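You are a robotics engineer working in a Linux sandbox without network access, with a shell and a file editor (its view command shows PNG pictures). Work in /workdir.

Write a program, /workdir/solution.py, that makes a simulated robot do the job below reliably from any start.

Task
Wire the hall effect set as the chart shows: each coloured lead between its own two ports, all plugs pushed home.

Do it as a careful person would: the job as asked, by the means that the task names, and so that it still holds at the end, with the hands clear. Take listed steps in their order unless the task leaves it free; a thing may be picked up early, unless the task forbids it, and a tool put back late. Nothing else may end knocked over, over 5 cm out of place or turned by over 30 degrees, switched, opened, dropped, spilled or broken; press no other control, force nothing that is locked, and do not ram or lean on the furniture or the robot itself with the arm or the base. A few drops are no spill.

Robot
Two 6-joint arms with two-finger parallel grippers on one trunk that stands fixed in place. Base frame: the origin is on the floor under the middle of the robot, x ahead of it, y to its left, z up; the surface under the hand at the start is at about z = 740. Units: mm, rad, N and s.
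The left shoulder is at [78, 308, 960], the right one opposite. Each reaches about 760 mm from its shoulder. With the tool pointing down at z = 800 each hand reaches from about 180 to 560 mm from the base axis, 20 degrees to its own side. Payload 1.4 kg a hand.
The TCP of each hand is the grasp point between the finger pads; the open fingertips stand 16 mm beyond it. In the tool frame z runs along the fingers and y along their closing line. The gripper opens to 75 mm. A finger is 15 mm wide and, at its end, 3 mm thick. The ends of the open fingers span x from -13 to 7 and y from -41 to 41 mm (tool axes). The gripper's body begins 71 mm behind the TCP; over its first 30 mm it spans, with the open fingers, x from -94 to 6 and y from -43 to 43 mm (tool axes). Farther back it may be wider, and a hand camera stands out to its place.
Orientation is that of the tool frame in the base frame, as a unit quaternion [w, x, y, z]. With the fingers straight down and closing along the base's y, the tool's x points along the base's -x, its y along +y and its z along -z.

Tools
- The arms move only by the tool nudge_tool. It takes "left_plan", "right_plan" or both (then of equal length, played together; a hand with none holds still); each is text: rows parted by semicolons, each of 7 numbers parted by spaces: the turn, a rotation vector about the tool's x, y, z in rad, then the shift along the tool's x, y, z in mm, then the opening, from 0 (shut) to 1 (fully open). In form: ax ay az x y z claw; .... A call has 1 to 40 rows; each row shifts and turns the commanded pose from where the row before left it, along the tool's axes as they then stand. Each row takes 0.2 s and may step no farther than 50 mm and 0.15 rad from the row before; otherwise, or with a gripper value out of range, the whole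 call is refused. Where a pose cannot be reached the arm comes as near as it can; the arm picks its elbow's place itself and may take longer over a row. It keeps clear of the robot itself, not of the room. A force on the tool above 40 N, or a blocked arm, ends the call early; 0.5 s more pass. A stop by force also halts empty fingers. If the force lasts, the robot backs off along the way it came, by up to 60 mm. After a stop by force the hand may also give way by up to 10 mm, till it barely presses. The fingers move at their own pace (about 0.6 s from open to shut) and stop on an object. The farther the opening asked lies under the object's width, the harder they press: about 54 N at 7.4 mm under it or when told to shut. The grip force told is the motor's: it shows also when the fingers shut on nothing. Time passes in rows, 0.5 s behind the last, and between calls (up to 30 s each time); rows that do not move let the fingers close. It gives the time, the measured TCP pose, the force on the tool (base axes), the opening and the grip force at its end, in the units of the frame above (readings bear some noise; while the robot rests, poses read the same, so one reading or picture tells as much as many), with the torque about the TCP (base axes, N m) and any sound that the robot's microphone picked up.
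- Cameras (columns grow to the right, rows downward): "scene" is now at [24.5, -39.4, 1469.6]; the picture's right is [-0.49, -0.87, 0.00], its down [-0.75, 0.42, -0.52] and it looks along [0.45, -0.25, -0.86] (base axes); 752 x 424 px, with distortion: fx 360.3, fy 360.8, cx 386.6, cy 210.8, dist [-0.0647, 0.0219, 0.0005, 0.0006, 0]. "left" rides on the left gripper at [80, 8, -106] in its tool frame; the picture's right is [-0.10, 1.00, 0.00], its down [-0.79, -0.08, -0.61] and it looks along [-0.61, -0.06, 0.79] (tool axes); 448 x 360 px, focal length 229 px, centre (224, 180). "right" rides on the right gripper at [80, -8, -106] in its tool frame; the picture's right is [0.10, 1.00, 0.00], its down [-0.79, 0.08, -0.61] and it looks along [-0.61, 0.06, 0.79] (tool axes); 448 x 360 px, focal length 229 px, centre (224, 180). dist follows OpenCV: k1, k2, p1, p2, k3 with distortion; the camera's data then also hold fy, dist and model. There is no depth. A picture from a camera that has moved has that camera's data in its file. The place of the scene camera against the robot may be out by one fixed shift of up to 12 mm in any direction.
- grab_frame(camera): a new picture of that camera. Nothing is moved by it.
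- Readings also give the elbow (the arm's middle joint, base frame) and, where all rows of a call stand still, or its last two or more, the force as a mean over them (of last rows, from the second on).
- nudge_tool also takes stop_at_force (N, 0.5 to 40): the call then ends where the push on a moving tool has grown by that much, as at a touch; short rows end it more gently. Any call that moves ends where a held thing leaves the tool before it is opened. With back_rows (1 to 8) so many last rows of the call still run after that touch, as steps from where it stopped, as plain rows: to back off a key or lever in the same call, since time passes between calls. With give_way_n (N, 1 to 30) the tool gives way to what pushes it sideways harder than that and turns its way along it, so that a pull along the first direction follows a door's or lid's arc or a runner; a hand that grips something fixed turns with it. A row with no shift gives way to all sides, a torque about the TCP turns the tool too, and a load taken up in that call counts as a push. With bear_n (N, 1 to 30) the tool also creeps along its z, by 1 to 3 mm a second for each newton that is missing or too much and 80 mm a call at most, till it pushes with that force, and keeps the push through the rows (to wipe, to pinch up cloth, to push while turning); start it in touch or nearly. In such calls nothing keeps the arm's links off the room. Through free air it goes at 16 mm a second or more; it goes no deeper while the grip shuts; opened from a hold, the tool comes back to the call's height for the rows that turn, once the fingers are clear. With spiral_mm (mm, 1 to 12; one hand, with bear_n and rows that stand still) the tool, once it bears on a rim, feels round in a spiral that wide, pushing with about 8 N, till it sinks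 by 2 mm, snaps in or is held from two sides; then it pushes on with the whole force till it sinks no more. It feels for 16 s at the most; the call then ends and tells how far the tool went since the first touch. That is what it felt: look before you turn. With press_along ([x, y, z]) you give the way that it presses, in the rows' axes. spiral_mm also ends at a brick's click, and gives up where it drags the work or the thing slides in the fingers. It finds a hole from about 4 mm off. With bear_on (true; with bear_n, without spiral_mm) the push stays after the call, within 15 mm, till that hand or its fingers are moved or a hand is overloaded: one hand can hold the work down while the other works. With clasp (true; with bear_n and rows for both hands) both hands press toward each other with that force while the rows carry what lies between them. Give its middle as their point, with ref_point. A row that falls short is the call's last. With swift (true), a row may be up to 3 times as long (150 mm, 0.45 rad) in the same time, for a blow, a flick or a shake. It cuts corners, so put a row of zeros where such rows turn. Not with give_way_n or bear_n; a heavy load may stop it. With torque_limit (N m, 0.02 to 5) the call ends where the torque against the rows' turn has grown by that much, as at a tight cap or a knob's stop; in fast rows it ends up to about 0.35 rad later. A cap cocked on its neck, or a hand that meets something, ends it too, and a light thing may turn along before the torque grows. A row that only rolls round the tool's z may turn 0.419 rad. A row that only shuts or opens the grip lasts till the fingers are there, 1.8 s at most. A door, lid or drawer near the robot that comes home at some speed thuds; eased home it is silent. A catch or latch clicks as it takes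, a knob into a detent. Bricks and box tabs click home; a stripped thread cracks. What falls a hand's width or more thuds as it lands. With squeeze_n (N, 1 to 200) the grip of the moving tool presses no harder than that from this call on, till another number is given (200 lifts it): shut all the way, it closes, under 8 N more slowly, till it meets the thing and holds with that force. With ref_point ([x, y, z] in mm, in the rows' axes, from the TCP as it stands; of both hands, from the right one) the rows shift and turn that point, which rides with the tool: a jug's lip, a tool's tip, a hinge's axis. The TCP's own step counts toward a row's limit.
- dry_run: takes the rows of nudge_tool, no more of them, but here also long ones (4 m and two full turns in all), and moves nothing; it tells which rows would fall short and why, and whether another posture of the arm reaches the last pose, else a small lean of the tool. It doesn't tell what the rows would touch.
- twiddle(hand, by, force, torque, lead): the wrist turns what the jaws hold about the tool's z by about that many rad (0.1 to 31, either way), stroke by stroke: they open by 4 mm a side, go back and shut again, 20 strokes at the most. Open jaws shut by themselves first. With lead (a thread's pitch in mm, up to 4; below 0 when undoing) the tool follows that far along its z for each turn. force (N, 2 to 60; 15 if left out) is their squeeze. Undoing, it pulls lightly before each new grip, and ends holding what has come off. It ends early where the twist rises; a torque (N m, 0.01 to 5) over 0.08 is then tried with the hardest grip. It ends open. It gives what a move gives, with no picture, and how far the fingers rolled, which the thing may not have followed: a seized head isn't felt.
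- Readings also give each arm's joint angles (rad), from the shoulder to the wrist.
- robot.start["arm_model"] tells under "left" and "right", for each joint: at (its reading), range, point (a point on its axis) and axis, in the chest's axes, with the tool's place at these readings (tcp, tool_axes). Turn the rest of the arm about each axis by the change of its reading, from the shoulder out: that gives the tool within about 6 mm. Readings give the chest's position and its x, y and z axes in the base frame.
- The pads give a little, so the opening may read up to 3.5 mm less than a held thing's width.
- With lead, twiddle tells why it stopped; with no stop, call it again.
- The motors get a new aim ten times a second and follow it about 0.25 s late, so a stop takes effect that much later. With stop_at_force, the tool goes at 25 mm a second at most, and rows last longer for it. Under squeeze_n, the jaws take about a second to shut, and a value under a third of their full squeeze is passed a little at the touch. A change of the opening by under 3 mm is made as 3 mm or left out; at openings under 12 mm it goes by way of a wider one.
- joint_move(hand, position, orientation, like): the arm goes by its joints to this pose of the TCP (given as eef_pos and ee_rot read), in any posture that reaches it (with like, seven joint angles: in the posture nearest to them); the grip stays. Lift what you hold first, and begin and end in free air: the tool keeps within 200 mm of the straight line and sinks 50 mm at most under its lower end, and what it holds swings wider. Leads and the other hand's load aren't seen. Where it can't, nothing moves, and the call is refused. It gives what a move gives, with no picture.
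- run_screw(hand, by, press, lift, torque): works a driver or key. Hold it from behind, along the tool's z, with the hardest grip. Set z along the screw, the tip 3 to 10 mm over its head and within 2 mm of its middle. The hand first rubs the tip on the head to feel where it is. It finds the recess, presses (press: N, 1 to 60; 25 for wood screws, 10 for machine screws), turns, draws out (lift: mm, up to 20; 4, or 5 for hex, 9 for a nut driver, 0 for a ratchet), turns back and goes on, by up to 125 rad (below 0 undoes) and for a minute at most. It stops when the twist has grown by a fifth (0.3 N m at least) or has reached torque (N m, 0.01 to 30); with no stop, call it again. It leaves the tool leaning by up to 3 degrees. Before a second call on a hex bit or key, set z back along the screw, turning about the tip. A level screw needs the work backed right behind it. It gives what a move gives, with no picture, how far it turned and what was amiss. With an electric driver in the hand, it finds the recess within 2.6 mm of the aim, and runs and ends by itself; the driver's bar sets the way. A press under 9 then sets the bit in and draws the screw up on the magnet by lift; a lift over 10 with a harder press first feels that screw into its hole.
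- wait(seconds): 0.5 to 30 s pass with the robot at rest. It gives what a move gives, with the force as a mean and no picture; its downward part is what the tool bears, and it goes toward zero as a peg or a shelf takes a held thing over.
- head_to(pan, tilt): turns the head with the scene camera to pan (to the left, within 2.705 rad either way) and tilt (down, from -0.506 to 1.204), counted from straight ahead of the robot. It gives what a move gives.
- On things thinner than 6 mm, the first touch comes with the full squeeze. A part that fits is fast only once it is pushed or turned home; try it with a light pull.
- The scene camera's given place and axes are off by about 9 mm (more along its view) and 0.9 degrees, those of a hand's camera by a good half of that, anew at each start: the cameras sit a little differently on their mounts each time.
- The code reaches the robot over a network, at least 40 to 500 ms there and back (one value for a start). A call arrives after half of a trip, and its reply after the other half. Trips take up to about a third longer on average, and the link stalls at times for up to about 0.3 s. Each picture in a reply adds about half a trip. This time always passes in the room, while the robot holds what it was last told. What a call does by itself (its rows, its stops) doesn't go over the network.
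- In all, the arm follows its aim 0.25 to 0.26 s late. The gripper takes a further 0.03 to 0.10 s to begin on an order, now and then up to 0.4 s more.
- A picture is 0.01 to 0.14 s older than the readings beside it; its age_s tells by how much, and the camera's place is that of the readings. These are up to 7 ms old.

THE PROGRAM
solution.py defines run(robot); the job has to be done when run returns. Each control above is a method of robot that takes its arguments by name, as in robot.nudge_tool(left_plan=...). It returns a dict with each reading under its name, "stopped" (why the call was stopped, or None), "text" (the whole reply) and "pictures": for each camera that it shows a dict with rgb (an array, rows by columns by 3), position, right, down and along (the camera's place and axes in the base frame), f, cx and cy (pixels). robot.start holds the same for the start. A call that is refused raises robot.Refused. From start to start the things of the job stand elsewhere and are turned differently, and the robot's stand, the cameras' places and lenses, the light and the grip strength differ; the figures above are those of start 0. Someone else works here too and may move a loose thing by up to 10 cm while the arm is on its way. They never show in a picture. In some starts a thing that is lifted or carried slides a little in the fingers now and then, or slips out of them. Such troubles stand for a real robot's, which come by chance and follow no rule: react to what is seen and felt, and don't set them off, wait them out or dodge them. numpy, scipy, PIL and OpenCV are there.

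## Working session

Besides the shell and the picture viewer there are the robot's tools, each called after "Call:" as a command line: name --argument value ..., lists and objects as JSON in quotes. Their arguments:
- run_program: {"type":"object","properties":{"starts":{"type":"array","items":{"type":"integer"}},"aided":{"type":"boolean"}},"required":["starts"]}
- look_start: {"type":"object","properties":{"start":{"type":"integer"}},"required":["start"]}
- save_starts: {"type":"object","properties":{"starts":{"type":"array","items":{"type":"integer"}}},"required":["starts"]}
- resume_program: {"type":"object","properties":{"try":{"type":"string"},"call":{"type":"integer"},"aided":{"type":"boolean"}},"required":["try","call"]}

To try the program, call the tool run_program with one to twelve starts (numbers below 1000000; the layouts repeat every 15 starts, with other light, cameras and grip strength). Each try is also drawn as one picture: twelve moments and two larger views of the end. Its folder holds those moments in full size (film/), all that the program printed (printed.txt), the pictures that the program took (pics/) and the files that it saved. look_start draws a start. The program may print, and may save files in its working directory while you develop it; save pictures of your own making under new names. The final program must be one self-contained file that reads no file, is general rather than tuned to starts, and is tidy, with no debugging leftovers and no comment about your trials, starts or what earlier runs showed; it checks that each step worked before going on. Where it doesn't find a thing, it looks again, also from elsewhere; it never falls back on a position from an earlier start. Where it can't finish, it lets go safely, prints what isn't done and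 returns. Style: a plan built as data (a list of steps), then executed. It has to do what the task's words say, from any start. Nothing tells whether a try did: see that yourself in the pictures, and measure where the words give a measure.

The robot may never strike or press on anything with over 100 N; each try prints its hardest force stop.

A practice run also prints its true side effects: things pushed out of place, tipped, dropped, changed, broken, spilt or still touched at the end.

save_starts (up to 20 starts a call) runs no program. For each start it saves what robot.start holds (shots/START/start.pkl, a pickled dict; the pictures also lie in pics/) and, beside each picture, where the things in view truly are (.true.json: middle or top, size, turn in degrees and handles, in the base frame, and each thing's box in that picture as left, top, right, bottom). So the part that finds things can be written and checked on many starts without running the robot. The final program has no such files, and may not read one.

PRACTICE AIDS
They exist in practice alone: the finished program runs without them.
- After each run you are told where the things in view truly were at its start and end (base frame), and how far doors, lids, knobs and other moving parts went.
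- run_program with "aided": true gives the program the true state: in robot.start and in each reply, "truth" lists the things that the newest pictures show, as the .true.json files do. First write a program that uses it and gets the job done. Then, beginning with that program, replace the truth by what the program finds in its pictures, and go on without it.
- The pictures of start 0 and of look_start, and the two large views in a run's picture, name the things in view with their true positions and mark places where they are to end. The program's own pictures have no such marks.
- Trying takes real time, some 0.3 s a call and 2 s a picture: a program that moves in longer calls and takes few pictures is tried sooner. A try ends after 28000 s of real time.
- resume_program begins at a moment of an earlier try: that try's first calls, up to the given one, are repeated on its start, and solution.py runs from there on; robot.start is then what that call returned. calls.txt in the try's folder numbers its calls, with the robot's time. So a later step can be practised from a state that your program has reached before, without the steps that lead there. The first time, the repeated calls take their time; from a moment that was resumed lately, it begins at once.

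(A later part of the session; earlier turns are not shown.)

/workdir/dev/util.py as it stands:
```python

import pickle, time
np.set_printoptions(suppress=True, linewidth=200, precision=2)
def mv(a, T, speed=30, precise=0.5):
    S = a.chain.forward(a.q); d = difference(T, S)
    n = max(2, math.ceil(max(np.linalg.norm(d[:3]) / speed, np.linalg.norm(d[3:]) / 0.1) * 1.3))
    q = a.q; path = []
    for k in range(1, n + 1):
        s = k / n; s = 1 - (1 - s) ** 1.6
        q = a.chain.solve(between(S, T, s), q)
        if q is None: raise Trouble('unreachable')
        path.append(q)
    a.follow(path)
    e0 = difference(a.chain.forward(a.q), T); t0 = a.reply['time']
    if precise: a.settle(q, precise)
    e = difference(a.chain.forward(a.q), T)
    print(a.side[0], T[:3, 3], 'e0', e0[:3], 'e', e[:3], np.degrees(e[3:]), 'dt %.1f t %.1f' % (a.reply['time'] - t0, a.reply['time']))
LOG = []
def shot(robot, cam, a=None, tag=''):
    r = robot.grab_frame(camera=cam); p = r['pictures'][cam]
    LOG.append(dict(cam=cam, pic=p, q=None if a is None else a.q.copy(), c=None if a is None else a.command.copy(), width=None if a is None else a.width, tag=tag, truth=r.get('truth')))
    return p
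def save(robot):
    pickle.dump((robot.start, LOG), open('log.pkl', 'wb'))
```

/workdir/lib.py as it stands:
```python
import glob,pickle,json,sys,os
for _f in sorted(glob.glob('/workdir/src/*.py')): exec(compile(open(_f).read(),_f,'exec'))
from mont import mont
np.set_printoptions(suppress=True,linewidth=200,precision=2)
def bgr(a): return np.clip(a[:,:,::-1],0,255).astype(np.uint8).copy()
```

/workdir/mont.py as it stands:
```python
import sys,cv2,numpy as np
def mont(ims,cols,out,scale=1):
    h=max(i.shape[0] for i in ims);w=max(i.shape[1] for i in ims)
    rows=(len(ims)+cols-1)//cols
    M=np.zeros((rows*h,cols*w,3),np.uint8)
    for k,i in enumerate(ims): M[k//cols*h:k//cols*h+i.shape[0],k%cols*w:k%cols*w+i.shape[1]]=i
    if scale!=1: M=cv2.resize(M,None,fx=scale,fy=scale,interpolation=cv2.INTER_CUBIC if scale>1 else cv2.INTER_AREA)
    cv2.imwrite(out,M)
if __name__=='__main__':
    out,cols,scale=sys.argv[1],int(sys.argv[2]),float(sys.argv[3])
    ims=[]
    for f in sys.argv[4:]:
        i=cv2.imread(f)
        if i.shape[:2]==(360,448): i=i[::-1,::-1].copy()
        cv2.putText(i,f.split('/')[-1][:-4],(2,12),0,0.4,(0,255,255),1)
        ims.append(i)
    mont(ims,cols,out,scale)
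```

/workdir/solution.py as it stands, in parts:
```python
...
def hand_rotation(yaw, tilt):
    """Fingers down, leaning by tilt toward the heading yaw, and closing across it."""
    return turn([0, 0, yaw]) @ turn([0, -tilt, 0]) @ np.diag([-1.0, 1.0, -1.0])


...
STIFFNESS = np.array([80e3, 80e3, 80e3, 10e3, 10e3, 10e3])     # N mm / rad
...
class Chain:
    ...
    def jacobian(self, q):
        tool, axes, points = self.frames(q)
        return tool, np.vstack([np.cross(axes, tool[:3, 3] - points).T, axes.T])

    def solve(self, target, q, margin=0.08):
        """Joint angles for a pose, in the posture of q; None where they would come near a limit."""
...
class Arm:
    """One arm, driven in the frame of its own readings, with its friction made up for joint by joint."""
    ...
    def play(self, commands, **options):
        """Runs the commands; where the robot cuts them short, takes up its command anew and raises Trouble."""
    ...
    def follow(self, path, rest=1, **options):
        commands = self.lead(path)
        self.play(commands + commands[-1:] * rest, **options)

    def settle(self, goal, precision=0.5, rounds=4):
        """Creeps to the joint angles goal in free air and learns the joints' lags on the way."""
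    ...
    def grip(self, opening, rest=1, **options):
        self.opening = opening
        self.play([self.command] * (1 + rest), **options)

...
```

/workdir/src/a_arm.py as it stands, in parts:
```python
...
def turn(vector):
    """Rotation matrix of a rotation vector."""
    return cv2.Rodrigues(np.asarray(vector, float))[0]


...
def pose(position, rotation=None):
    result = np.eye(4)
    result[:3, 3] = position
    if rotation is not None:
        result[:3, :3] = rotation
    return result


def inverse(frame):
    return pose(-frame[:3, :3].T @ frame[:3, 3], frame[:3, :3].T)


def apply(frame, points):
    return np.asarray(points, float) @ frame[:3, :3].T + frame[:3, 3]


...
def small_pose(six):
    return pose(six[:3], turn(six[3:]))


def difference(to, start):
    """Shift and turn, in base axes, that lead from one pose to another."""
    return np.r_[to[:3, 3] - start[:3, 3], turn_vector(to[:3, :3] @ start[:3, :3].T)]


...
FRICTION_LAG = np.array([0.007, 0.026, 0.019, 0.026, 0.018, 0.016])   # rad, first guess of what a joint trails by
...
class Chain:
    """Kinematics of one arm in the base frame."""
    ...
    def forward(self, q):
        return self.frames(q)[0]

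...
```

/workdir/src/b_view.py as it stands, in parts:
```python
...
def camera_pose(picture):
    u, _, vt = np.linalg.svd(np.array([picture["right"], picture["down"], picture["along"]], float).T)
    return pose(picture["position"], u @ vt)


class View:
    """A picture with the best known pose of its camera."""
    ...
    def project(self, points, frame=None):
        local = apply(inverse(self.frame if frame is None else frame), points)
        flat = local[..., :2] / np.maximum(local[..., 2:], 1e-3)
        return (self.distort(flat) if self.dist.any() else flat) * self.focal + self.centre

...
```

```bash
cd /workdir; cat > ba5.py <<'EOF'
from lib import *
st,L=pickle.load(open('runs/005_start0/log.pkl','rb'));S,Fr=pickle.load(open('/tmp/ba4.pkl','rb'));PO=[p for p in pickle.load(open('/tmp/po.pkl','rb')) if p[4]>.8]
ch={s:Chain(st['arm_model'][s],np.array([0,0,960.])) for s in('left','right')}
mount={s:inverse(ch[s].forward(l['q']))@camera_pose(l['pic']) for s in ch for l in L if l['cam']==s}
for side in ch:
  kk=[k for k in Fr if L[k]['cam']==side and sum(p[0]==k for p in PO)>=2]
  for name,pr in (('joints+free mount',[.1]*6+[30]*3+[.2]*3+[1e-3]*3+[1e-6]*3),('tool only',[1e-5]*6+[30]*3+[.2]*3+[1e-3]*3+[1e-6]*3),('base+tool',[1e-5]*6+[30]*3+[.2]*3+[20]*3+[.05]*3),('all',[.1]*6+[30]*3+[.2]*3+[20]*3+[.05]*3)):
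    B=pose([60,300 if side=='left' else -300,920])
    def r2(y): return np.concatenate([difference(B@small_pose(y[12:])@inverse(B)@ch[side].forward(L[k]['q']+y[:6])@mount[side]@small_pose(y[6:12]),Fr[k])*[1,1,1,250,250,250] for k in kk]+[y/pr])
    s=least_squares(r2,np.zeros(18),x_scale=pr);e=s.fun[:6*len(kk)].reshape(-1,6)
    print(side,name,(s.x[:6]*1e3).round(),s.x[6:9].round(1),(s.x[9:12]*1e3).round(),s.x[12:15].round(1),(s.x[15:]*1e3).round(),'rms',e.std(0))
    if side=='right' and name=='joints+free mount':
        for k,r in zip(kk,e): print(k,L[k]['q'],r)
EOF
python3 ba5.py
```

```text
left joints+free mount [ 13.   4.   2.  -0.  19. -13.] [3.9 1.4 1.4] [ -4. -19.  22.] [-0.  0.  0.] [ 0. -0. -0.] rms [0.48 0.41 0.69 0.61 0.61 0.69]
left tool only [ 0.  0.  0.  0.  0. -0.] [ 3.1 -1.1  0.8] [ -5. -24.  51.] [-0. -0. -0.] [ 0.  0. -0.] rms [1.18 1.05 1.33 0.82 1.68 0.66]
left base+tool [ 0.  0.  0.  0.  0. -0.] [4.4 2.  1.4] [ -4. -20.  36.] [-0.5  1.6 -1. ] [ 12.  -2. -11.] rms [0.46 0.68 0.58 0.61 1.29 0.7 ]
left all [ 11.  14.   2.  -7.  17. -12.] [3.2 0.2 2.4] [ -0. -18.  23.] [-0.4  1.4  2.8] [-1. -8. -3.] rms [0.39 0.48 0.52 0.53 0.62 0.68]
right joints+free mount [-17.  53. -53. 109.   3.  26.] [8.8 9.6 4. ] [  7. -37.  38.] [ 0.  0. -0.] [ 0. -0. -0.] rms [1.4  3.7  1.38 0.92 0.88 1.24]
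15 [-0.04  0.12  2.01  0.72  1.5  -0.23] [-1.33 -0.79  1.13  0.16 -1.08  0.86]
16 [0.26 0.29 1.99 0.48 1.67 0.25] [-0.1  -0.62  1.61 -0.75 -0.41 -1.34]
20 [0.6  0.78 1.52 0.42 1.85 0.54] [-1.17  2.22 -0.5  -0.01 -0.95 -0.58]
21 [0.63 0.68 1.69 0.49 1.93 0.88] [ 1.3   0.64  1.65  0.42 -0.27 -1.66]
22 [ 0.49  0.5   1.71  0.73  1.55 -0.11] [ 0.38  4.62 -2.05  1.46  1.28  0.39]
23 [0.4  0.31 2.27 0.14 1.74 0.36] [ 1.87  1.13  1.53 -1.13  1.71 -1.22]
24 [-0.14  0.4   2.13  0.2   1.38 -0.41] [-1.29 -1.28 -0.64 -1.06  0.36 -0.79]
26 [0.2  0.48 2.06 0.22 1.82 0.55] [-1.65 -9.44 -1.01  0.73  0.2   2.66]
27 [0.33 0.66 1.25 1.14 1.6  0.32] [-2.59 -0.66 -2.01  1.37  0.27  0.71]
28 [0.73 0.31 1.88 0.61 1.86 0.68] [-2.17  4.14  0.53 -0.86 -0.81  0.15]
right tool only [-0.  0.  0.  0.  0.  0.] [5.8 7.7 1.6] [103. -79.  42.] [ 0. -0.  0.] [-0.  0. -0.] rms [ 2.91  4.5   3.84 10.4   3.66  2.05]
right base+tool [-0.  0.  0.  0.  0.  0.] [ 13.9 -17.2   8.4] [ 14. -62.  50.] [10.3 -1.4 50.1] [-25.  90. -15.] rms [1.67 4.68 3.11 7.2  2.5  1.53]
right all [-2. 33. -3. 82.  1. 31.] [11.5  1.2 -1.9] [  5. -47.  42.] [19.9 -3.3  6.9] [-0. -0. -0.] rms [1.03 1.82 0.95 0.66 0.87 1.25]
```

```bash
cd /workdir; cat > ba6.py <<'EOF'
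from lib import *
st,L=pickle.load(open('runs/005_start0/log.pkl','rb'));obs=pickle.load(open('/tmp/obs.pkl','rb'));PO=[p for p in pickle.load(open('/tmp/po.pkl','rb')) if p[4]>.8]
SY=np.array([290,245,200,112.5,67.5,22.5,-22.5,-67.5,-112.5,-200,-245,-290.])
ch={s:Chain(st['arm_model'][s],np.array([0,0,960.])) for s in('left','right')}
mount={s:inverse(ch[s].forward(l['q']))@camera_pose(l['pic']) for s in ch for l in L if l['cam']==s}
V={k:View(L[k]['pic']) for k,_,_ in obs}
for side in ch:
  ob=[o for o in obs if L[o[0]]['cam']==side]
  for name,pr in (('joints',[.1]*6+[5]*3+[.01]*3+[1e-6]*6+[1e-6]*6),('gain',[.1]*6+[5]*3+[.01]*3+[.03]*6+[1e-6]*6),('play',[.1]*6+[5]*3+[.01]*3+[1e-6]*6+[.01]*6),('both',[.1]*6+[5]*3+[.01]*3+[.03]*6+[.01]*6)):
    pr=np.array(pr+[5,5,3,.005,2]);q0=np.mean([L[k]['q'] for k,_,_ in ob],0)
    def parts(y):
        S=apply(pose(np.array([553,-111,774.5])+y[24:27],turn([0,0,y[27]])),np.c_[0*SY,SY,0*SY]);out=[]
        for k,o,_ in ob:
            q=L[k]['q'];F=ch[side].forward(q+y[:6]+y[12:18]*(q-q0)+y[18:24]*np.clip((L[k]['c']-q)/FRICTION_LAG*2,-1,1))@mount[side]@small_pose(y[6:12])
            out.append((k,V[k].project(S[list(o)],F)-np.array(list(o.values())),np.array([V[k].project([c+h*(12+y[28]),c-h*(18-y[28])],F)-uv for kk,uv,c,h,_ in PO if kk==k]).reshape(-1,2)))
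        return out
    def r2(y): return np.concatenate([np.r_[a.ravel(),b.ravel()*.6] for _,a,b in parts(y)]+[y/pr])
    s=least_squares(r2,np.zeros(29),x_scale=pr,loss='soft_l1',max_nfev=30);y=s.x
    print(side,name,(y[:6]*1e3).round(),y[6:9].round(1),(y[9:12]*1e3).round(),'gain',(y[12:18]*1e3).round(),'play',(y[18:24]*1e3).round(1),y[24:27],(y[27]*1e3).round(),y[28].round(1),'cost %.0f'%s.cost)
    if side=='right' and name in('joints','both'):
        for k,a,b in parts(y): print('   ',k,np.median(a,0),np.abs(a-np.median(a,0)).max().round(1),b.round(0)[::2].tolist())
EOF
python3 ba6.py
```

```text
left joints [  5.  24. -15.   5.  16. -42.] [-2.2  6.6 -1. ] [-2.  2.  4.] gain [-0.  0. -0.  0.  0.  0.] play [-0. -0. -0. -0. -0. -0.] [ 4.16  0.38 -1.43] -3.0 1.0 cost 82
left gain [  5.  14.  -4.  -2.  15. -42.] [-2.7  5.8 -1. ] [4. 5. 6.] gain [ 2.  8. -1. -1. 11.  5.] play [-0. -0. -0. -0. -0. -0.] [ 2.68  0.84 -1.25] -2.0 -0.3 cost 70
left play [  6.  26. -15.   1.  14. -43.] [-1.7  6.3 -3.7] [2. 3. 4.] gain [-0.  0. -0.  0.  0.  0.] play [-2.6 -1.2  0.  -0.5 -1.5 -0.8] [ 1.55  0.69 -1.4 ] -2.0 -1.2 cost 42
left both [  7.  16.  -2. -15.  16. -43.] [-1.9  6.  -4. ] [12.  5.  6.] gain [-2.  7.  1.  3. 17. -4.] play [-2.8 -1.  -0.2 -0.5 -1.  -1. ] [ 1.56  0.75 -1.  ] -1.0 -1.3 cost 33
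right joints [-9. 32. -6. 80. -3. 83.] [3.2 6.9 1.8] [-0. -7. -6.] gain [-0.  0. -0.  0. -0. -0.] play [-0. -0. -0.  0. -0. -0.] [-10.65   3.23  -1.11] -3.0 -13.2 cost 223
    15 [-1.58 -1.41] 0.5 [[3.0, 0.0], [2.0, 0.0]]
    16 [ 1.7  -1.02] 0.8 [[2.0, -1.0], [8.0, 2.0], [-0.0, -2.0], [-0.0, 0.0]]
    17 [1.09 0.18] 0.8 []
    18 [0.07 0.56] 0.1 []
    19 [-1.57 -1.62] 0.9 [[-2.0, -1.0]]
    20 [-0.55 -0.04] 0.2 [[-1.0, 2.0], [-3.0, 2.0], [-3.0, -1.0]]
    21 [ 1.29 -1.04] 0.2 [[2.0, -1.0], [0.0, -2.0], [0.0, -3.0]]
    22 [-4.74  0.34] 2.4 [[-3.0, -1.0], [-7.0, 0.0]]
    23 [1.87 0.33] 0.6 [[2.0, 1.0], [9.0, 2.0], [0.0, -0.0]]
    24 [-0.71  0.23] 1.2 [[3.0, 6.0], [-1.0, 2.0]]
    25 [5.68 1.83] 0.2 []
    26 [6.75 0.99] 1.2 [[15.0, 2.0], [5.0, 3.0]]
    27 [-1.83  0.19] 2.0 [[-1.0, 0.0], [2.0, 2.0], [-2.0, -1.0], [-3.0, 1.0]]
    28 [-0.79  0.3 ] 1.0 [[-1.0, 1.0], [-2.0, 0.0], [-2.0, -0.0]]
right gain [ -6.  77. -55.  86.   5.  85.] [-1.   8.3 -1.6] [-13.  -0.   1.] gain [-46. -35.  -5.   9. -54. -29.] play [-0. -0.  0.  0. -0. -0.] [-1.14  1.84 -1.59] -3.0 -3.8 cost 116
right play [ -6.  36. -15.  93.   1.  87.] [ 2.7  4.9 -1.9] [-2. -4. -4.] gain [-0.  0. -0.  0. -0. -0.] play [-3.  -2.2  0.   0.  -0.8 -3.1] [-15.41   2.76  -0.7 ] -4.0 -17.5 cost 160
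right both [ -8.  85. -72.  98.   7.  86.] [-0.7  8.  -3.1] [-2.  1.  2.] gain [-42. -26.   0.   2. -27. -26.] play [-1.8 -2.2 -0.   0.5 -2.  -2.6] [-1.17  1.55 -2.14] -9.0 -4.0 cost 69
    15 [-0.34 -0.38] 0.6 [[-0.0, -0.0], [-0.0, -0.0]]
    16 [0.16 0.24] 1.0 [[-0.0, 1.0], [2.0, 2.0], [-2.0, 0.0], [-0.0, 2.0]]
    17 [0.61 0.01] 1.0 []
    18 [-0.89  0.54] 0.0 []
    19 [ 0.39 -0.75] 1.1 [[1.0, -0.0]]
    20 [ 1.57 -0.02] 0.4 [[-1.0, 1.0], [-1.0, -1.0], [-1.0, -2.0]]
    21 [ 0.59 -0.5 ] 0.3 [[1.0, 1.0], [-0.0, 1.0], [0.0, -1.0]]
    22 [-0.15 -0.58] 2.0 [[0.0, -3.0], [-2.0, 1.0]]
    23 [-0.21 -0.35] 0.3 [[-1.0, -0.0], [1.0, 1.0], [-2.0, -1.0]]
    24 [0.35 0.18] 0.8 [[-0.0, 2.0], [0.0, 2.0]]
    25 [0.05 1.13] 0.5 []
    26 [-0.19  0.63] 0.6 [[4.0, 3.0], [1.0, 5.0]]
    27 [-0.11  0.35] 1.0 [[1.0, 0.0], [0.0, 2.0], [-0.0, -0.0], [-0.0, 1.0]]
    28 [-0.38 -0.15] 0.5 [[-2.0, -0.0], [-2.0, -0.0], [-2.0, -1.0]]
```

```bash
cd /workdir
cat > dev/g1.py <<'EOF'
def run(robot):
    A = {s: Arm(robot, s) for s in ('left', 'right')}
    a, b = A['left'], A['right']
    off = np.array([13, 3, 2, 0, 19, -41.6]) * 1e-3
    def rd(T, arm=a, off=off): return arm.chain.forward(arm.chain.solve(T, arm.q) - off)
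    def tool(): return a.chain.forward(a.q + off)
    def both(tag):
        shot(robot, 'left', a, tag); shot(robot, 'right', b, tag); print(tag, tool()[:3, 3], a.width, a.force, a.reply['left_gripper_force'])
    mv(b, pose([440, -110, 900], hand_rotation(1.45, .45)), precise=0)
    mv(b, pose([440, 0, 800], hand_rotation(1.45, .55)), precise=0)
    R = hand_rotation(0.035, .45)
    a.opening = 75
    mv(a, rd(pose([440, 176, 830], R)), precise=0); both('open')
    a.opening = 26
    mv(a, rd(pose([437, 176, 790], R)), precise=1); both('pre')
    for z in (766, 762, 758, 754, 750):
        mv(a, rd(pose([437, 176, z], R)), precise=0); print(a.force)
    both('touch')
    a.grip(0, rest=2); both('closed')
    mv(a, rd(pose([437, 176, 800], R)), precise=0); both('lifted')
    R = hand_rotation(0, .45)
    mv(b, pose([470, -30, 810], hand_rotation(1.2, .6)), precise=0)
    mv(a, rd(pose([490, 134, 785], R)), precise=1); both('near')
    mv(a, rd(pose([506, 134, 785], R)), precise=1); both('near2')
    save(robot)
EOF
cat src/*.py dev/util.py dev/g1.py > solution.py
```

```text
(no output)
```

Call:
run_program --starts '[0]' --aided true

```text
start 0: the program ran to its end; ended at 37 s after 33 calls; force stops 0; side effects: hs blue lead a is still touched; picture: runs/007_start0/film.png
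truly, at the start (base frame, mm): blue lead middle [335.0, 130.0, 743.0]; blue plug middle [448.0, 176.0, 745.0], turned -88.0 degrees; blue plug middle [450.0, 91.0, 745.0], turned -88.0 degrees; red lead middle [342.0, 29.0, 743.0]; red plug middle [463.0, 48.0, 745.0], turned -101.0 degrees; red plug middle [446.0, -35.0, 745.0], turned -101.0 degrees; white lead middle [318.0, -25.0, 743.0]; white plug middle [436.0, 4.0, 745.0], turned -97.0 degrees; white plug middle [426.0, -81.0, 745.0], turned -97.0 degrees; black lead middle [395.0, -143.0, 743.0]; black plug middle [510.0, -101.0, 745.0], turned -91.0 degrees; black plug middle [509.0, -186.0, 745.0], turned -91.0 degrees; yellow lead middle [289.0, -243.0, 743.0]; yellow plug middle [408.0, -271.0, 745.0], turned -124.0 degrees; yellow plug middle [361.0, -342.0, 746.0], turned -123.0 degrees; green lead middle [376.0, -367.0, 743.0]
truly, at the end (base frame, mm): blue lead middle [376.0, 130.0, 751.0]; blue plug middle [515.0, 133.0, 776.0], turned -90.0 degrees; blue plug middle [452.0, 89.0, 746.0], turned -84.0 degrees; red lead middle [342.0, 29.0, 743.0]; red plug middle [463.0, 48.0, 745.0], turned -101.0 degrees; red plug middle [446.0, -35.0, 745.0], turned -101.0 degrees; white lead middle [318.0, -25.0, 743.0]; white plug middle [436.0, 4.0, 745.0], turned -97.0 degrees; white plug middle [426.0, -81.0, 745.0], turned -97.0 degrees; black lead middle [395.0, -143.0, 743.0]; black plug middle [510.0, -101.0, 745.0], turned -91.0 degrees; yellow lead middle [289.0, -243.0, 743.0]; yellow plug middle [408.0, -271.0, 745.0], turned -124.0 degrees; yellow plug middle [361.0, -342.0, 746.0], turned -123.0 degrees; green lead middle [376.0, -367.0, 743.0]; wiring chart middle [758.0, -88.0, 911.0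], turned -91.0 degrees
r [ 440. -110.  900.] e0 [ 1.03  0.38 -0.41] e [ 1.03  0.38 -0.41] [ 0.3  -0.16 -0.04] dt 0.0 t 4.8
r [440.   0. 800.] e0 [-0.24  0.1   0.3 ] e [-0.24  0.1   0.3 ] [-0.11  0.18  0.25] dt 0.0 t 7.1
l [441.8  175.74 831.56] e0 [-2.09  1.69 -1.56] e [-2.09  1.69 -1.56] [0.1  0.25 0.31] dt 0.0 t 11.0
open [437.91 177.72 828.46] 74.9 [-7.4  3.8  1.9] 0.0
l [438.96 175.64 791.5 ] e0 [-5.3   3.15 -5.17] e [-0.64 -0.06 -0.34] [0.06 0.19 0.13] dt 2.6 t 15.5
pre [436.36 175.95 789.67] 26.6 [ 0.8  1.  -4.4] 0.2
l [439.06 175.6  767.47] e0 [-3.18  3.09 -3.26] e [-3.18  3.09 -3.26] [0.26 0.39 0.43] dt 0.0 t 17.6
[ 0.2 -0.7  4.4]
l [439.08 175.6  763.47] e0 [-0.91 -0.92 -0.77] e [-0.91 -0.92 -0.77] [-0.08 -0.05  0.  ] dt 0.0 t 18.9
[-5.1  4.   3.1]
l [439.09 175.59 759.46] e0 [ 0.62  0.82 -0.76] e [ 0.62  0.82 -0.76] [-0.07 -0.08  0.33] dt 0.0 t 20.2
[-7.   2.5  3.6]
l [439.11 175.59 755.46] e0 [-0.44 -1.12  0.1 ] e [-0.44 -1.12  0.1 ] [-0.13 -0.03 -0.01] dt 0.0 t 21.5
[1.7 1.8 7.4]
l [439.12 175.58 751.45] e0 [0.29 1.13 3.84] e [0.29 1.13 3.84] [-0.07 -0.01  0.34] dt 0.0 t 22.8
[-1.5 -0.4  9.5]
touch [437.3  177.12 753.84] 26.6 [-1.5 -0.4  9.5] 0.2
closed [437.96 177.11 753.93] 9.9 [-2.2 -0.4  8.7] 54.2
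l [438.92 175.65 801.51] e0 [ 3.95 -1.96  3.71] e [ 3.95 -1.96  3.71] [-0.38 -0.81  0.07] dt 0.0 t 26.9
lifted [440.94 173.98 803.67] 9.9 [ 0.4  0.1 -3.9] 53.9
r [470. -30. 810.] e0 [-1.69 -1.45 -5.72] e [-1.69 -1.45 -5.72] [-0.51  0.58  0.02] dt 0.0 t 29.1
l [492.25 134.33 786.73] e0 [-0.43  0.97 -0.32] e [-0.06  0.2   0.46] [0.08 0.1  0.02] dt 2.9 t 33.5
near [489.94 134.2  785.46] 9.9 [-1.7  0.8 -3.7] 53.9
l [508.27 134.55 786.79] e0 [-1.04  0.35 -0.36] e [0.12 0.17 0.29] [ 0.13 -0.03  0.1 ] dt 1.3 t 36.8
near2 [506.12 134.16 785.3 ] 9.9 [-10.    2.6   1.2] 54.3
```

```bash
cd /workdir; d=$(ls -d runs/* | tail -1); echo $d; python3 - $d <<'EOF'
from lib import *
st,L=pickle.load(open(sys.argv[1]+'/log.pkl','rb'))
ims=[bgr(l['pic']['rgb'][::-1,::-1]) for l in L]
sel=[2,3,4,5,6]
mont([ims[2*k][110:290,134:314] for k in sel]+[ims[2*k+1][60:240,134:314] for k in sel],5,'v/a.png',2.1)
EOF
```

```text
runs/007_start0
```

View /workdir/v/a.png

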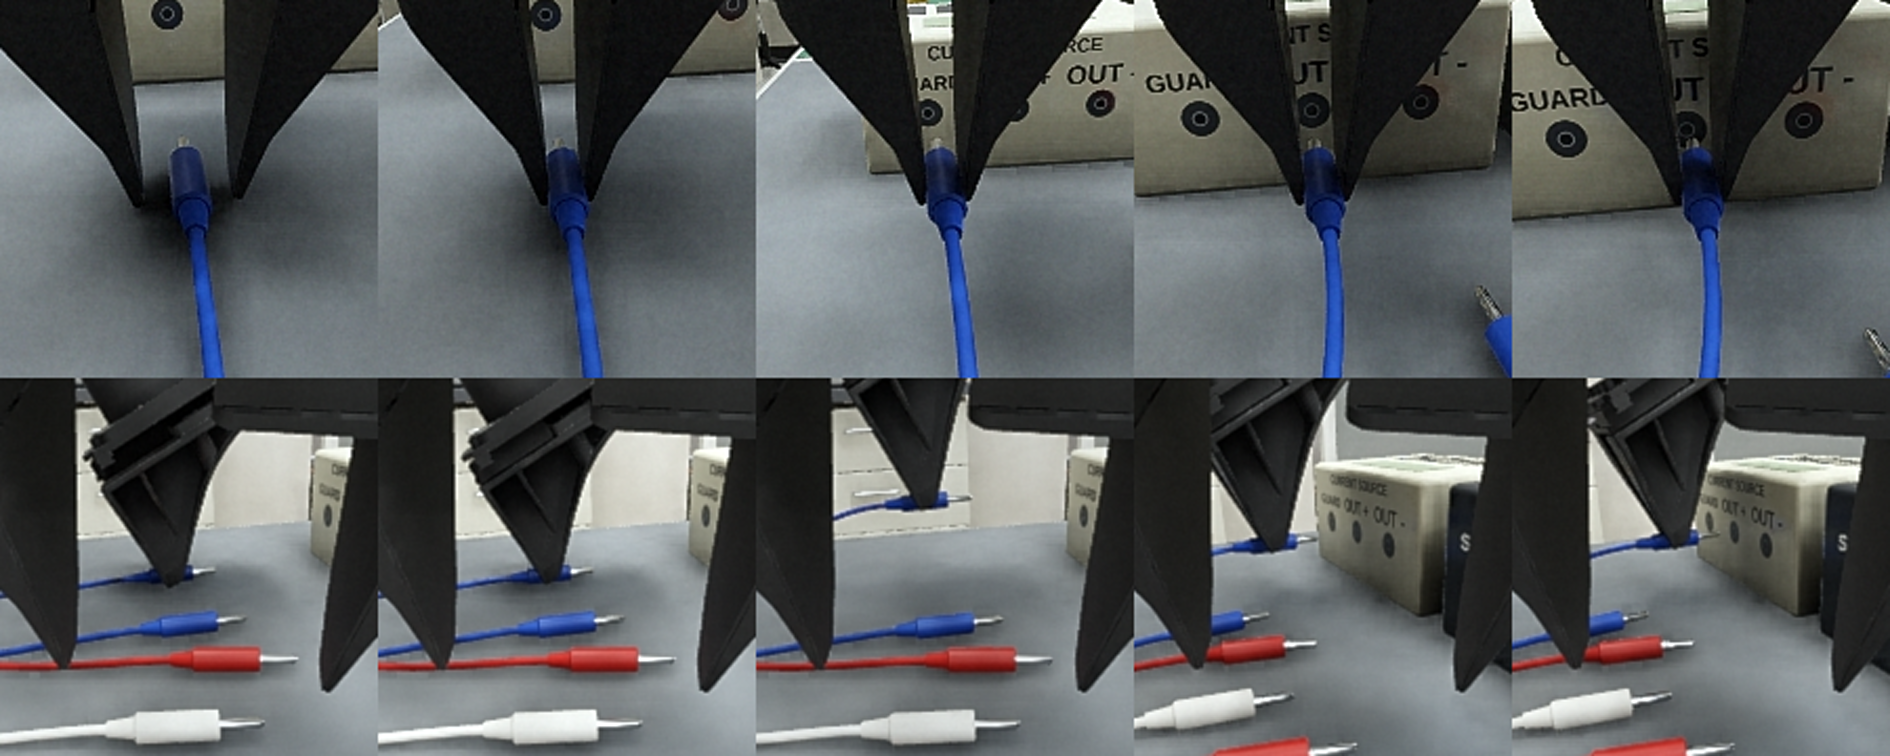

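```bash
cd /workdir
cat > dev/g2.py <<'EOF'
def run(robot):
    A = {s: Arm(robot, s) for s in ('left', 'right')}
    a, b = A['left'], A['right']
    off = np.array([13, 3, 2, 0, 19, -41.6]) * 1e-3
    def qd(T): return a.chain.solve(T, a.q) - off
    def rd(T): return a.chain.forward(qd(T))
    def tool(): return a.chain.forward(a.q + off)
    std = set(robot.start)
    def tell(tag):
        t = [t for t in a.reply['truth'] if t['name'] == 'blue plug' and t['centre'][1] > 110]
        ex = [l for l in a.reply['text'].splitlines() if l.split(':')[0] not in std and 'allow' not in l and 'mean' not in l]
        print('  ', tag, tool()[:3, 3], np.degrees(difference(tool(), pose([0,0,0],R))[3:]), a.width, a.force, [(x['centre'], x['yaw'], x['tilt']) for x in t], ex)
    def both(tag):
        shot(robot, 'left', a, tag); shot(robot, 'right', b, tag); tell(tag)
    mv(b, pose([440, -110, 900], hand_rotation(1.45, .45)), precise=0)
    mv(b, pose([505, -10, 810], hand_rotation(1.1, .65)), precise=0)
    R = hand_rotation(0.035, .5)
    a.opening = 26
    mv(a, rd(pose([432, 176, 790], R)), precise=1)
    mv(a, rd(pose([432, 176, 762], R)), precise=1)
    mv(a, rd(pose([432, 176, 750], R)), precise=0)
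    a.grip(0, rest=2); both('closed')
    mv(a, rd(pose([437, 176, 800], R)), precise=0)
    R = hand_rotation(0, .5)
    def load(F):
        T, J = a.chain.jacobian(a.q); r = T[:3, :3] @ (R.T @ [40, 0, -9])
        return J.T @ np.r_[F, np.cross(r, F)] / STIFFNESS
    for dy, dz in ((0, 0), (2, 0), (0, 2)):
        P = np.array([500, 134.5 + dy, 783 + dz])
        mv(a, rd(pose(P, R)), precise=1)
        path = [qd(pose(P + [d, 0, 0], R)) for d in (2, 4, 6, 8)]
        a.follow(path); a.settle(path[-1], 0.6); both('before')
        a.follow([qd(pose(P + [d, 0, 0], R)) for d in (10, 12, 14, 16)]); both('touch')
        for F in (2, 4, 7, 10, 13, 16, 20):
            x = tool()[0, 3]
            q = qd(pose([x + 3, *P[1:]], R))
            way = np.sign(qd(pose([x + 6, *P[1:]], R)) - q)
            c = q + np.where(way > 0, a.lag[1], a.lag[-1]) + load(np.array([F, 0, 0.]))
            a.play([(c + a.command) / 2, c, c]); tell(F)
        both('pushed')
        for F in (8, 0, -3, -6, -9, -12, -15, -18, -21, -24):
            x = tool()[0, 3]
            q = qd(pose([x - 2, *P[1:]], R))
            way = np.sign(qd(pose([x - 6, *P[1:]], R)) - q)
            c = q + np.where(way > 0, a.lag[1], a.lag[-1]) * (F < 0) + load(np.array([F, 0, 0.]))
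            a.play([(c + a.command) / 2, c, c]); tell(F)
            if tool()[0, 3] < 510: break
        else: break
    save(robot)
EOF
cat src/*.py dev/util.py dev/g2.py > solution.py
```

```text
(no output)
```

Call:
run_program --starts '[0]' --aided true

```text
start 0: the program crashed; ended at 134 s after 108 calls; force stops 0; side effects: hs blue lead a is still touched; picture: runs/008_start0/film.png
truly, at the start (base frame, mm): blue lead middle [335.0, 130.0, 743.0]; blue plug middle [448.0, 176.0, 745.0], turned -88.0 degrees; blue plug middle [450.0, 91.0, 745.0], turned -88.0 degrees; red lead middle [342.0, 29.0, 743.0]; red plug middle [463.0, 48.0, 745.0], turned -101.0 degrees; red plug middle [446.0, -35.0, 745.0], turned -101.0 degrees; white lead middle [318.0, -25.0, 743.0]; white plug middle [436.0, 4.0, 745.0], turned -97.0 degrees; white plug middle [426.0, -81.0, 745.0], turned -97.0 degrees; black lead middle [395.0, -143.0, 743.0]; black plug middle [510.0, -101.0, 745.0], turned -91.0 degrees; black plug middle [509.0, -186.0, 745.0], turned -91.0 degrees; yellow lead middle [289.0, -243.0, 743.0]; yellow plug middle [408.0, -271.0, 745.0], turned -124.0 degrees; yellow plug middle [361.0, -342.0, 746.0], turned -123.0 degrees; green lead middle [376.0, -367.0, 743.0]
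truly, at the end (base frame, mm): blue lead middle [398.0, 131.0, 750.0]; blue plug middle [542.0, 135.0, 775.0], turned -89.0 degrees; blue plug middle [464.0, 77.0, 746.0], turned -88.0 degrees; red lead middle [342.0, 28.0, 743.0]; red plug middle [463.0, 48.0, 745.0], turned -101.0 degrees; red plug middle [446.0, -35.0, 745.0], turned -101.0 degrees; white lead middle [318.0, -25.0, 743.0]; white plug middle [436.0, 4.0, 745.0], turned -97.0 degrees; white plug middle [426.0, -81.0, 745.0], turned -97.0 degrees; black lead middle [395.0, -143.0, 743.0]; black plug middle [510.0, -101.0, 745.0], turned -91.0 degrees; black plug middle [509.0, -186.0, 745.0], turned -91.0 degrees; yellow lead middle [289.0, -243.0, 743.0]; yellow plug middle [408.0, -271.0, 745.0], turned -124.0 degrees; green lead middle [376.0, -367.0, 743.0]; wiring chart middle [758.0, -88.0, 911.0], turned -91.0 degrees
5.54 784.92] [ 0.38  0.37 -0.1 ] 9.9 [-7.6  1.8  0.8] [([529.0, 135.0, 776.0], -90.0, 91)] []
   4 [518.3  135.78 784.62] [0.38 0.04 0.04] 9.9 [-12.    2.3   1.2] [([532.0, 135.0, 776.0], -90.0, 91)] []
   7 [524.11 135.92 784.71] [ 0.27 -0.48  0.11] 9.9 [-13.2   1.8   1.1] [([537.0, 135.0, 775.0], -90.0, 91)] []
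   10 [526.31 135.98 785.19] [ 0.34 -0.39  0.17] 9.9 [-21.5   4.7   1.8] [([539.0, 135.0, 776.0], -90.0, 91)] []
   13 [531.53 136.03 785.36] [ 0.21 -0.74  0.33] 9.9 [-24.3   3.4   0.4] [([543.0, 135.0, 776.0], -90.0, 91)] ['heard: snap']
   16 [532.88 136.02 786.39] [ 0.54 -0.02  0.3 ] 9.9 [-27.1   2.7   1.4] [([543.0, 135.0, 776.0], -90.0, 90)] []
   20 [534.43 136.18 787.07] [ 0.47 -0.22  0.43] 9.9 [-32.7   4.1   2.4] [([543.0, 135.0, 776.0], -90.0, 90)] []
   pushed [534.43 136.18 787.07] [ 0.47 -0.22  0.43] 9.9 [-32.7   4.1   2.4] [([543.0, 135.0, 776.0], -90.0, 90)] []
   8 [530.88 135.75 786.19] [0.55 0.4  0.06] 9.9 [-6.3 -1.2  2.7] [([543.0, 135.0, 776.0], -90.0, 90)] []
   0 [528.25 134.97 785.19] [ 0.56  0.71 -0.28] 9.9 [ 7.4 -3.9  3. ] [([543.0, 135.0, 776.0], -90.0, 90)] []
   -3 [526.67 133.09 784.78] [-0.05 -0.18  0.05] 9.9 [12.3 -4.2 -1.5] [([543.0, 135.0, 776.0], -90.0, 91)] []
   -6 [524.39 132.95 783.94] [-0.21 -0.13 -0.03] 9.9 [13.6 -2.4 -2.6] [([543.0, 135.0, 775.0], -90.0, 92)] []
   -9 [523.16 133.01 783.29] [-0.29 -0.17 -0.12] 9.9 [15.6 -3.7 -3. ] [([543.0, 135.0, 775.0], -90.0, 92)] []
   -12 [522.07 133.05 782.88] [-0.32 -0.19 -0.12] 9.9 [17.7 -3.  -4. ] [([543.0, 135.0, 775.0], -89.0, 92)] []
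   -15 [519.68 133.42 781.41] [-0.31 -0.06 -0.16] 9.9 [22.5 -2.7 -3.5] [([543.0, 135.0, 775.0], -89.0, 92)] []
   -18 [517.87 133.89 780.26] [-0.26 -0.04 -0.22] 9.9 [23.8 -2.1 -4.5] [([543.0, 135.0, 775.0], -89.0, 92)] []
   -21 [516.76 134.12 779.99] [-0.27 -0.05 -0.23] 9.9 [30.  -2.6 -4.7] [([543.0, 135.0, 775.0], -89.0, 92)] []
Traceback (most recent call last):
  File "solution.py", line 543, in run
    a.play([(c + a.command) / 2, c, c]); tell(F)
    ~~~~~~^^^^^^^^^^^^^^^^^^^^^^^^^^^^^
  File "solution.py", line 191, in play
    raise Trouble(f"{self.side} arm: {reply['stopped'] or short[0]}")
<run_path>.Trouble: left arm: stopped in row 3 (left hand): the arm was blocked; the commanded pose is now the measured one
```

```bash
cd /workdir; d=$(ls -d runs/* | tail -1); echo $d; grep -v '^[lr] ' $d/printed.txt | head -48 | cut -c1-220; python3 - $d <<'EOF'
from lib import *
st,L=pickle.load(open(sys.argv[1]+'/log.pkl','rb'))
ims=[bgr(l['pic']['rgb'][::-1,::-1]) for l in L]
sel=list(range(1,len(L)//2))[:6]
mont([ims[2*k][130:230,174:274] for k in sel]+[ims[2*k+1][80:180,174:274] for k in sel],len(sel),'v/a.png',3.1)
EOF
```

```text
runs/008_start0
   closed [431.76 176.36 753.72] [-0.08  0.2  -0.41] 9.9 [-1.  -0.3  9.9] [([448.0, 175.0, 746.0], -88.0, 90)] []
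   before [507.6  133.86 783.82] [-0.03  0.16  0.1 ] 9.9 [ 7.4 -3.8 -1.4] [([522.0, 133.0, 774.0], -90.0, 90)] []
   touch [511.64 136.65 779.51] [0.43 1.01 0.15] 9.9 [-9.7  2.9  1. ] [([527.0, 136.0, 771.0], -90.0, 89)] []
   2 [512.46 137.07 779.75] [ 0.55  0.84 -0.04] 9.9 [-6.8  0.   1.2] [([527.0, 136.0, 771.0], -90.0, 89)] []
   4 [513.03 137.15 779.89] [ 0.54  0.76 -0.02] 9.9 [-9.3  1.6  1.2] [([527.0, 136.0, 771.0], -90.0, 89)] []
   7 [514.02 137.67 780.34] [0.52 0.64 0.08] 9.9 [-15.    1.9   1.3] [([527.0, 136.0, 771.0], -90.0, 89)] []
   10 [514.94 137.65 780.85] [ 0.45  0.5  -0.05] 9.9 [-17.5   2.4   1.4] [([527.0, 136.0, 771.0], -90.0, 89)] []
   13 [515.83 137.84 780.86] [0.38 0.36 0.15] 9.9 [-21.9   2.5   0.3] [([527.0, 136.0, 771.0], -90.0, 89)] []
   16 [516.73 137.71 781.43] [0.38 0.2  0.05] 9.9 [-27.    3.4   1.9] [([527.0, 137.0, 771.0], -90.0, 89)] []
   20 [517.92 138.11 781.83] [0.37 0.03 0.15] 9.9 [-30.6   3.4   1.4] [([527.0, 137.0, 771.0], -90.0, 89)] []
   pushed [517.92 138.11 781.83] [0.37 0.03 0.15] 9.9 [-30.6   3.4   1.4] [([527.0, 137.0, 771.0], -90.0, 89)] []
   8 [514.52 137.16 781.21] [ 0.43  0.62 -0.21] 9.9 [-6.3  0.7  0.7] [([527.0, 137.0, 771.0], -90.0, 89)] []
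   0 [511.46 135.28 780.28] [ 0.52  1.08 -0.61] 9.9 [ 4.9 -2.3 -0.7] [([527.0, 136.0, 770.0], -90.0, 89)] []
   -3 [493.93 136.24 770.05] [ 1.11  3.34 -0.62] 9.9 [ 7.7 -1.7 -2.5] [([509.0, 138.0, 759.0], -90.0, 87)] []
   before [506.95 135.65 783.33] [ 0.11  0.21 -0.24] 9.9 [ 7.7 -3.4 -2.2] [([522.0, 137.0, 773.0], -90.0, 90)] []
   touch [515.34 135.45 784.19] [0.05 0.12 0.11] 9.9 [-10.6   2.6   1.4] [([531.0, 135.0, 776.0], -90.0, 90)] []
   2 [517.73 136.08 784.91] [0.25 0.34 0.01] 9.9 [-13.5   2.5   1.6] [([532.0, 135.0, 776.0], -90.0, 90)] []
   4 [521.45 136.45 785.16] [ 0.08  0.07 -0.18] 9.9 [-11.9   1.1   0.8] [([535.0, 135.0, 776.0], -90.0, 90)] []
   7 [525.09 136.29 785.18] [ 0.02 -0.21 -0.1 ] 9.9 [-18.4   3.2   1.8] [([538.0, 135.0, 776.0], -90.0, 90)] []
   10 [530.22 136.23 785.97] [ 0.05 -0.14  0.12] 9.9 [-19.4   2.7   1.7] [([542.0, 135.0, 776.0], -90.0, 90)] ['heard: snap']
   13 [532.16 136.64 786.38] [0.06 0.   0.07] 9.9 [-26.1   3.9   3.2] [([543.0, 135.0, 776.0], -90.0, 89)] []
   16 [533.34 136.62 786.59] [ 0.06 -0.13  0.08] 9.9 [-29.3   3.3   2.7] [([543.0, 135.0, 776.0], -90.0, 89)] []
   20 [534.42 136.59 787.22] [0.05 0.07 0.22] 9.9 [-35.7   3.8   2.5] [([543.0, 135.0, 776.0], -90.0, 89)] []
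   pushed [534.42 136.59 787.22] [0.05 0.07 0.22] 9.9 [-35.7   3.8   2.5] [([543.0, 135.0, 776.0], -90.0, 89)] []
   8 [530.63 135.82 786.37] [ 0.17  0.71 -0.14] 9.9 [-3.6 -2.   3.2] [([543.0, 135.0, 776.0], -90.0, 89)] []
   0 [528.17 135.16 785.58] [ 0.25  1.02 -0.45] 9.9 [ 5.8 -2.2  4. ] [([543.0, 135.0, 776.0], -90.0, 89)] []
   -3 [526.67 133.47 784.82] [-0.58 -0.41 -0.08] 9.9 [11.  -3.1 -1.7] [([543.0, 135.0, 776.0], -90.0, 91)] []
   -6 [524.65 133.24 783.91] [-0.68 -0.35 -0.21] 9.9 [13.7 -2.6 -1.8] [([543.0, 135.0, 775.0], -90.0, 91)] []
   -9 [523.05 133.32 783.16] [-0.83 -0.55 -0.26] 9.9 [16.5 -2.6 -2.8] [([543.0, 135.0, 775.0], -90.0, 92)] []
   -12 [520.97 133.26 782.82] [-0.87 -0.41 -0.17] 9.9 [18.7 -2.3 -2.6] [([542.0, 135.0, 775.0], -90.0, 92)] []
   -15 [432.29 147.65 762.43] [ 3.94 17.08 -2.46] 9.9 [0.8 0.7 4.7] [([446.0, 149.0, 749.0], -92.0, 74)] ['heard: pop']
   before [510.45 134.15 786.77] [-0.3  -0.43  0.02] 9.9 [ 7.6 -4.2 -2.6] [([525.0, 133.0, 777.0], -90.0, 91)] []
   touch [512.31 134.03 783.8 ] [ 0.37  0.59 -0.41] 9.9 [-10.7   2.8   0.4] [([527.0, 133.0, 775.0], -90.0, 91)] []
   2 [514.53 135.54 784.92] [ 0.38  0.37 -0.1 ] 9.9 [-7.6  1.8  0.8] [([529.0, 135.0, 776.0], -90.0, 91)] []
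   4 [518.3  135.78 784.62] [0.38 0.04 0.04] 9.9 [-12.    2.3   1.2] [([532.0, 135.0, 776.0], -90.0, 91)] []
   7 [524.11 135.92 784.71] [ 0.27 -0.48  0.11] 9.9 [-13.2   1.8   1.1] [([537.0, 135.0, 775.0], -90.0, 91)] []
   10 [526.31 135.98 785.19] [ 0.34 -0.39  0.17] 9.9 [-21.5   4.7   1.8] [([539.0, 135.0, 776.0], -90.0, 91)] []
   13 [531.53 136.03 785.36] [ 0.21 -0.74  0.33] 9.9 [-24.3   3.4   0.4] [([543.0, 135.0, 776.0], -90.0, 91)] ['heard: snap']
   16 [532.88 136.02 786.39] [ 0.54 -0.02  0.3 ] 9.9 [-27.1   2.7   1.4] [([543.0, 135.0, 776.0], -90.0, 90)] []
   20 [534.43 136.18 787.07] [ 0.47 -0.22  0.43] 9.9 [-32.7   4.1   2.4] [([543.0, 135.0, 776.0], -90.0, 90)] []
   pushed [534.43 136.18 787.07] [ 0.47 -0.22  0.43] 9.9 [-32.7   4.1   2.4] [([543.0, 135.0, 776.0], -90.0, 90)] []
   8 [530.88 135.75 786.19] [0.55 0.4  0.06] 9.9 [-6.3 -1.2  2.7] [([543.0, 135.0, 776.0], -90.0, 90)] []
   0 [528.25 134.97 785.19] [ 0.56  0.71 -0.28] 9.9 [ 7.4 -3.9  3. ] [([543.0, 135.0, 776.0], -90.0, 90)] []
   -3 [526.67 133.09 784.78] [-0.05 -0.18  0.05] 9.9 [12.3 -4.2 -1.5] [([543.0, 135.0, 776.0], -90.0, 91)] []
   -6 [524.39 132.95 783.94] [-0.21 -0.13 -0.03] 9.9 [13.6 -2.4 -2.6] [([543.0, 135.0, 775.0], -90.0, 92)] []
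   -9 [523.16 133.01 783.29] [-0.29 -0.17 -0.12] 9.9 [15.6 -3.7 -3. ] [([543.0, 135.0, 775.0], -90.0, 92)] []
   -12 [522.07 133.05 782.88] [-0.32 -0.19 -0.12] 9.9 [17.7 -3.  -4. ] [([543.0, 135.0, 775.0], -89.0, 92)] []
   -15 [519.68 133.42 781.41] [-0.31 -0.06 -0.16] 9.9 [22.5 -2.7 -3.5] [([543.0, 135.0, 775.0], -89.0, 92)] []Traceback (most recent call last):
  File "<stdin>", line 2, in <module>
FileNotFoundError: [Errno 2] No such file or directory: 'runs/008_start0/log.pkl'
```

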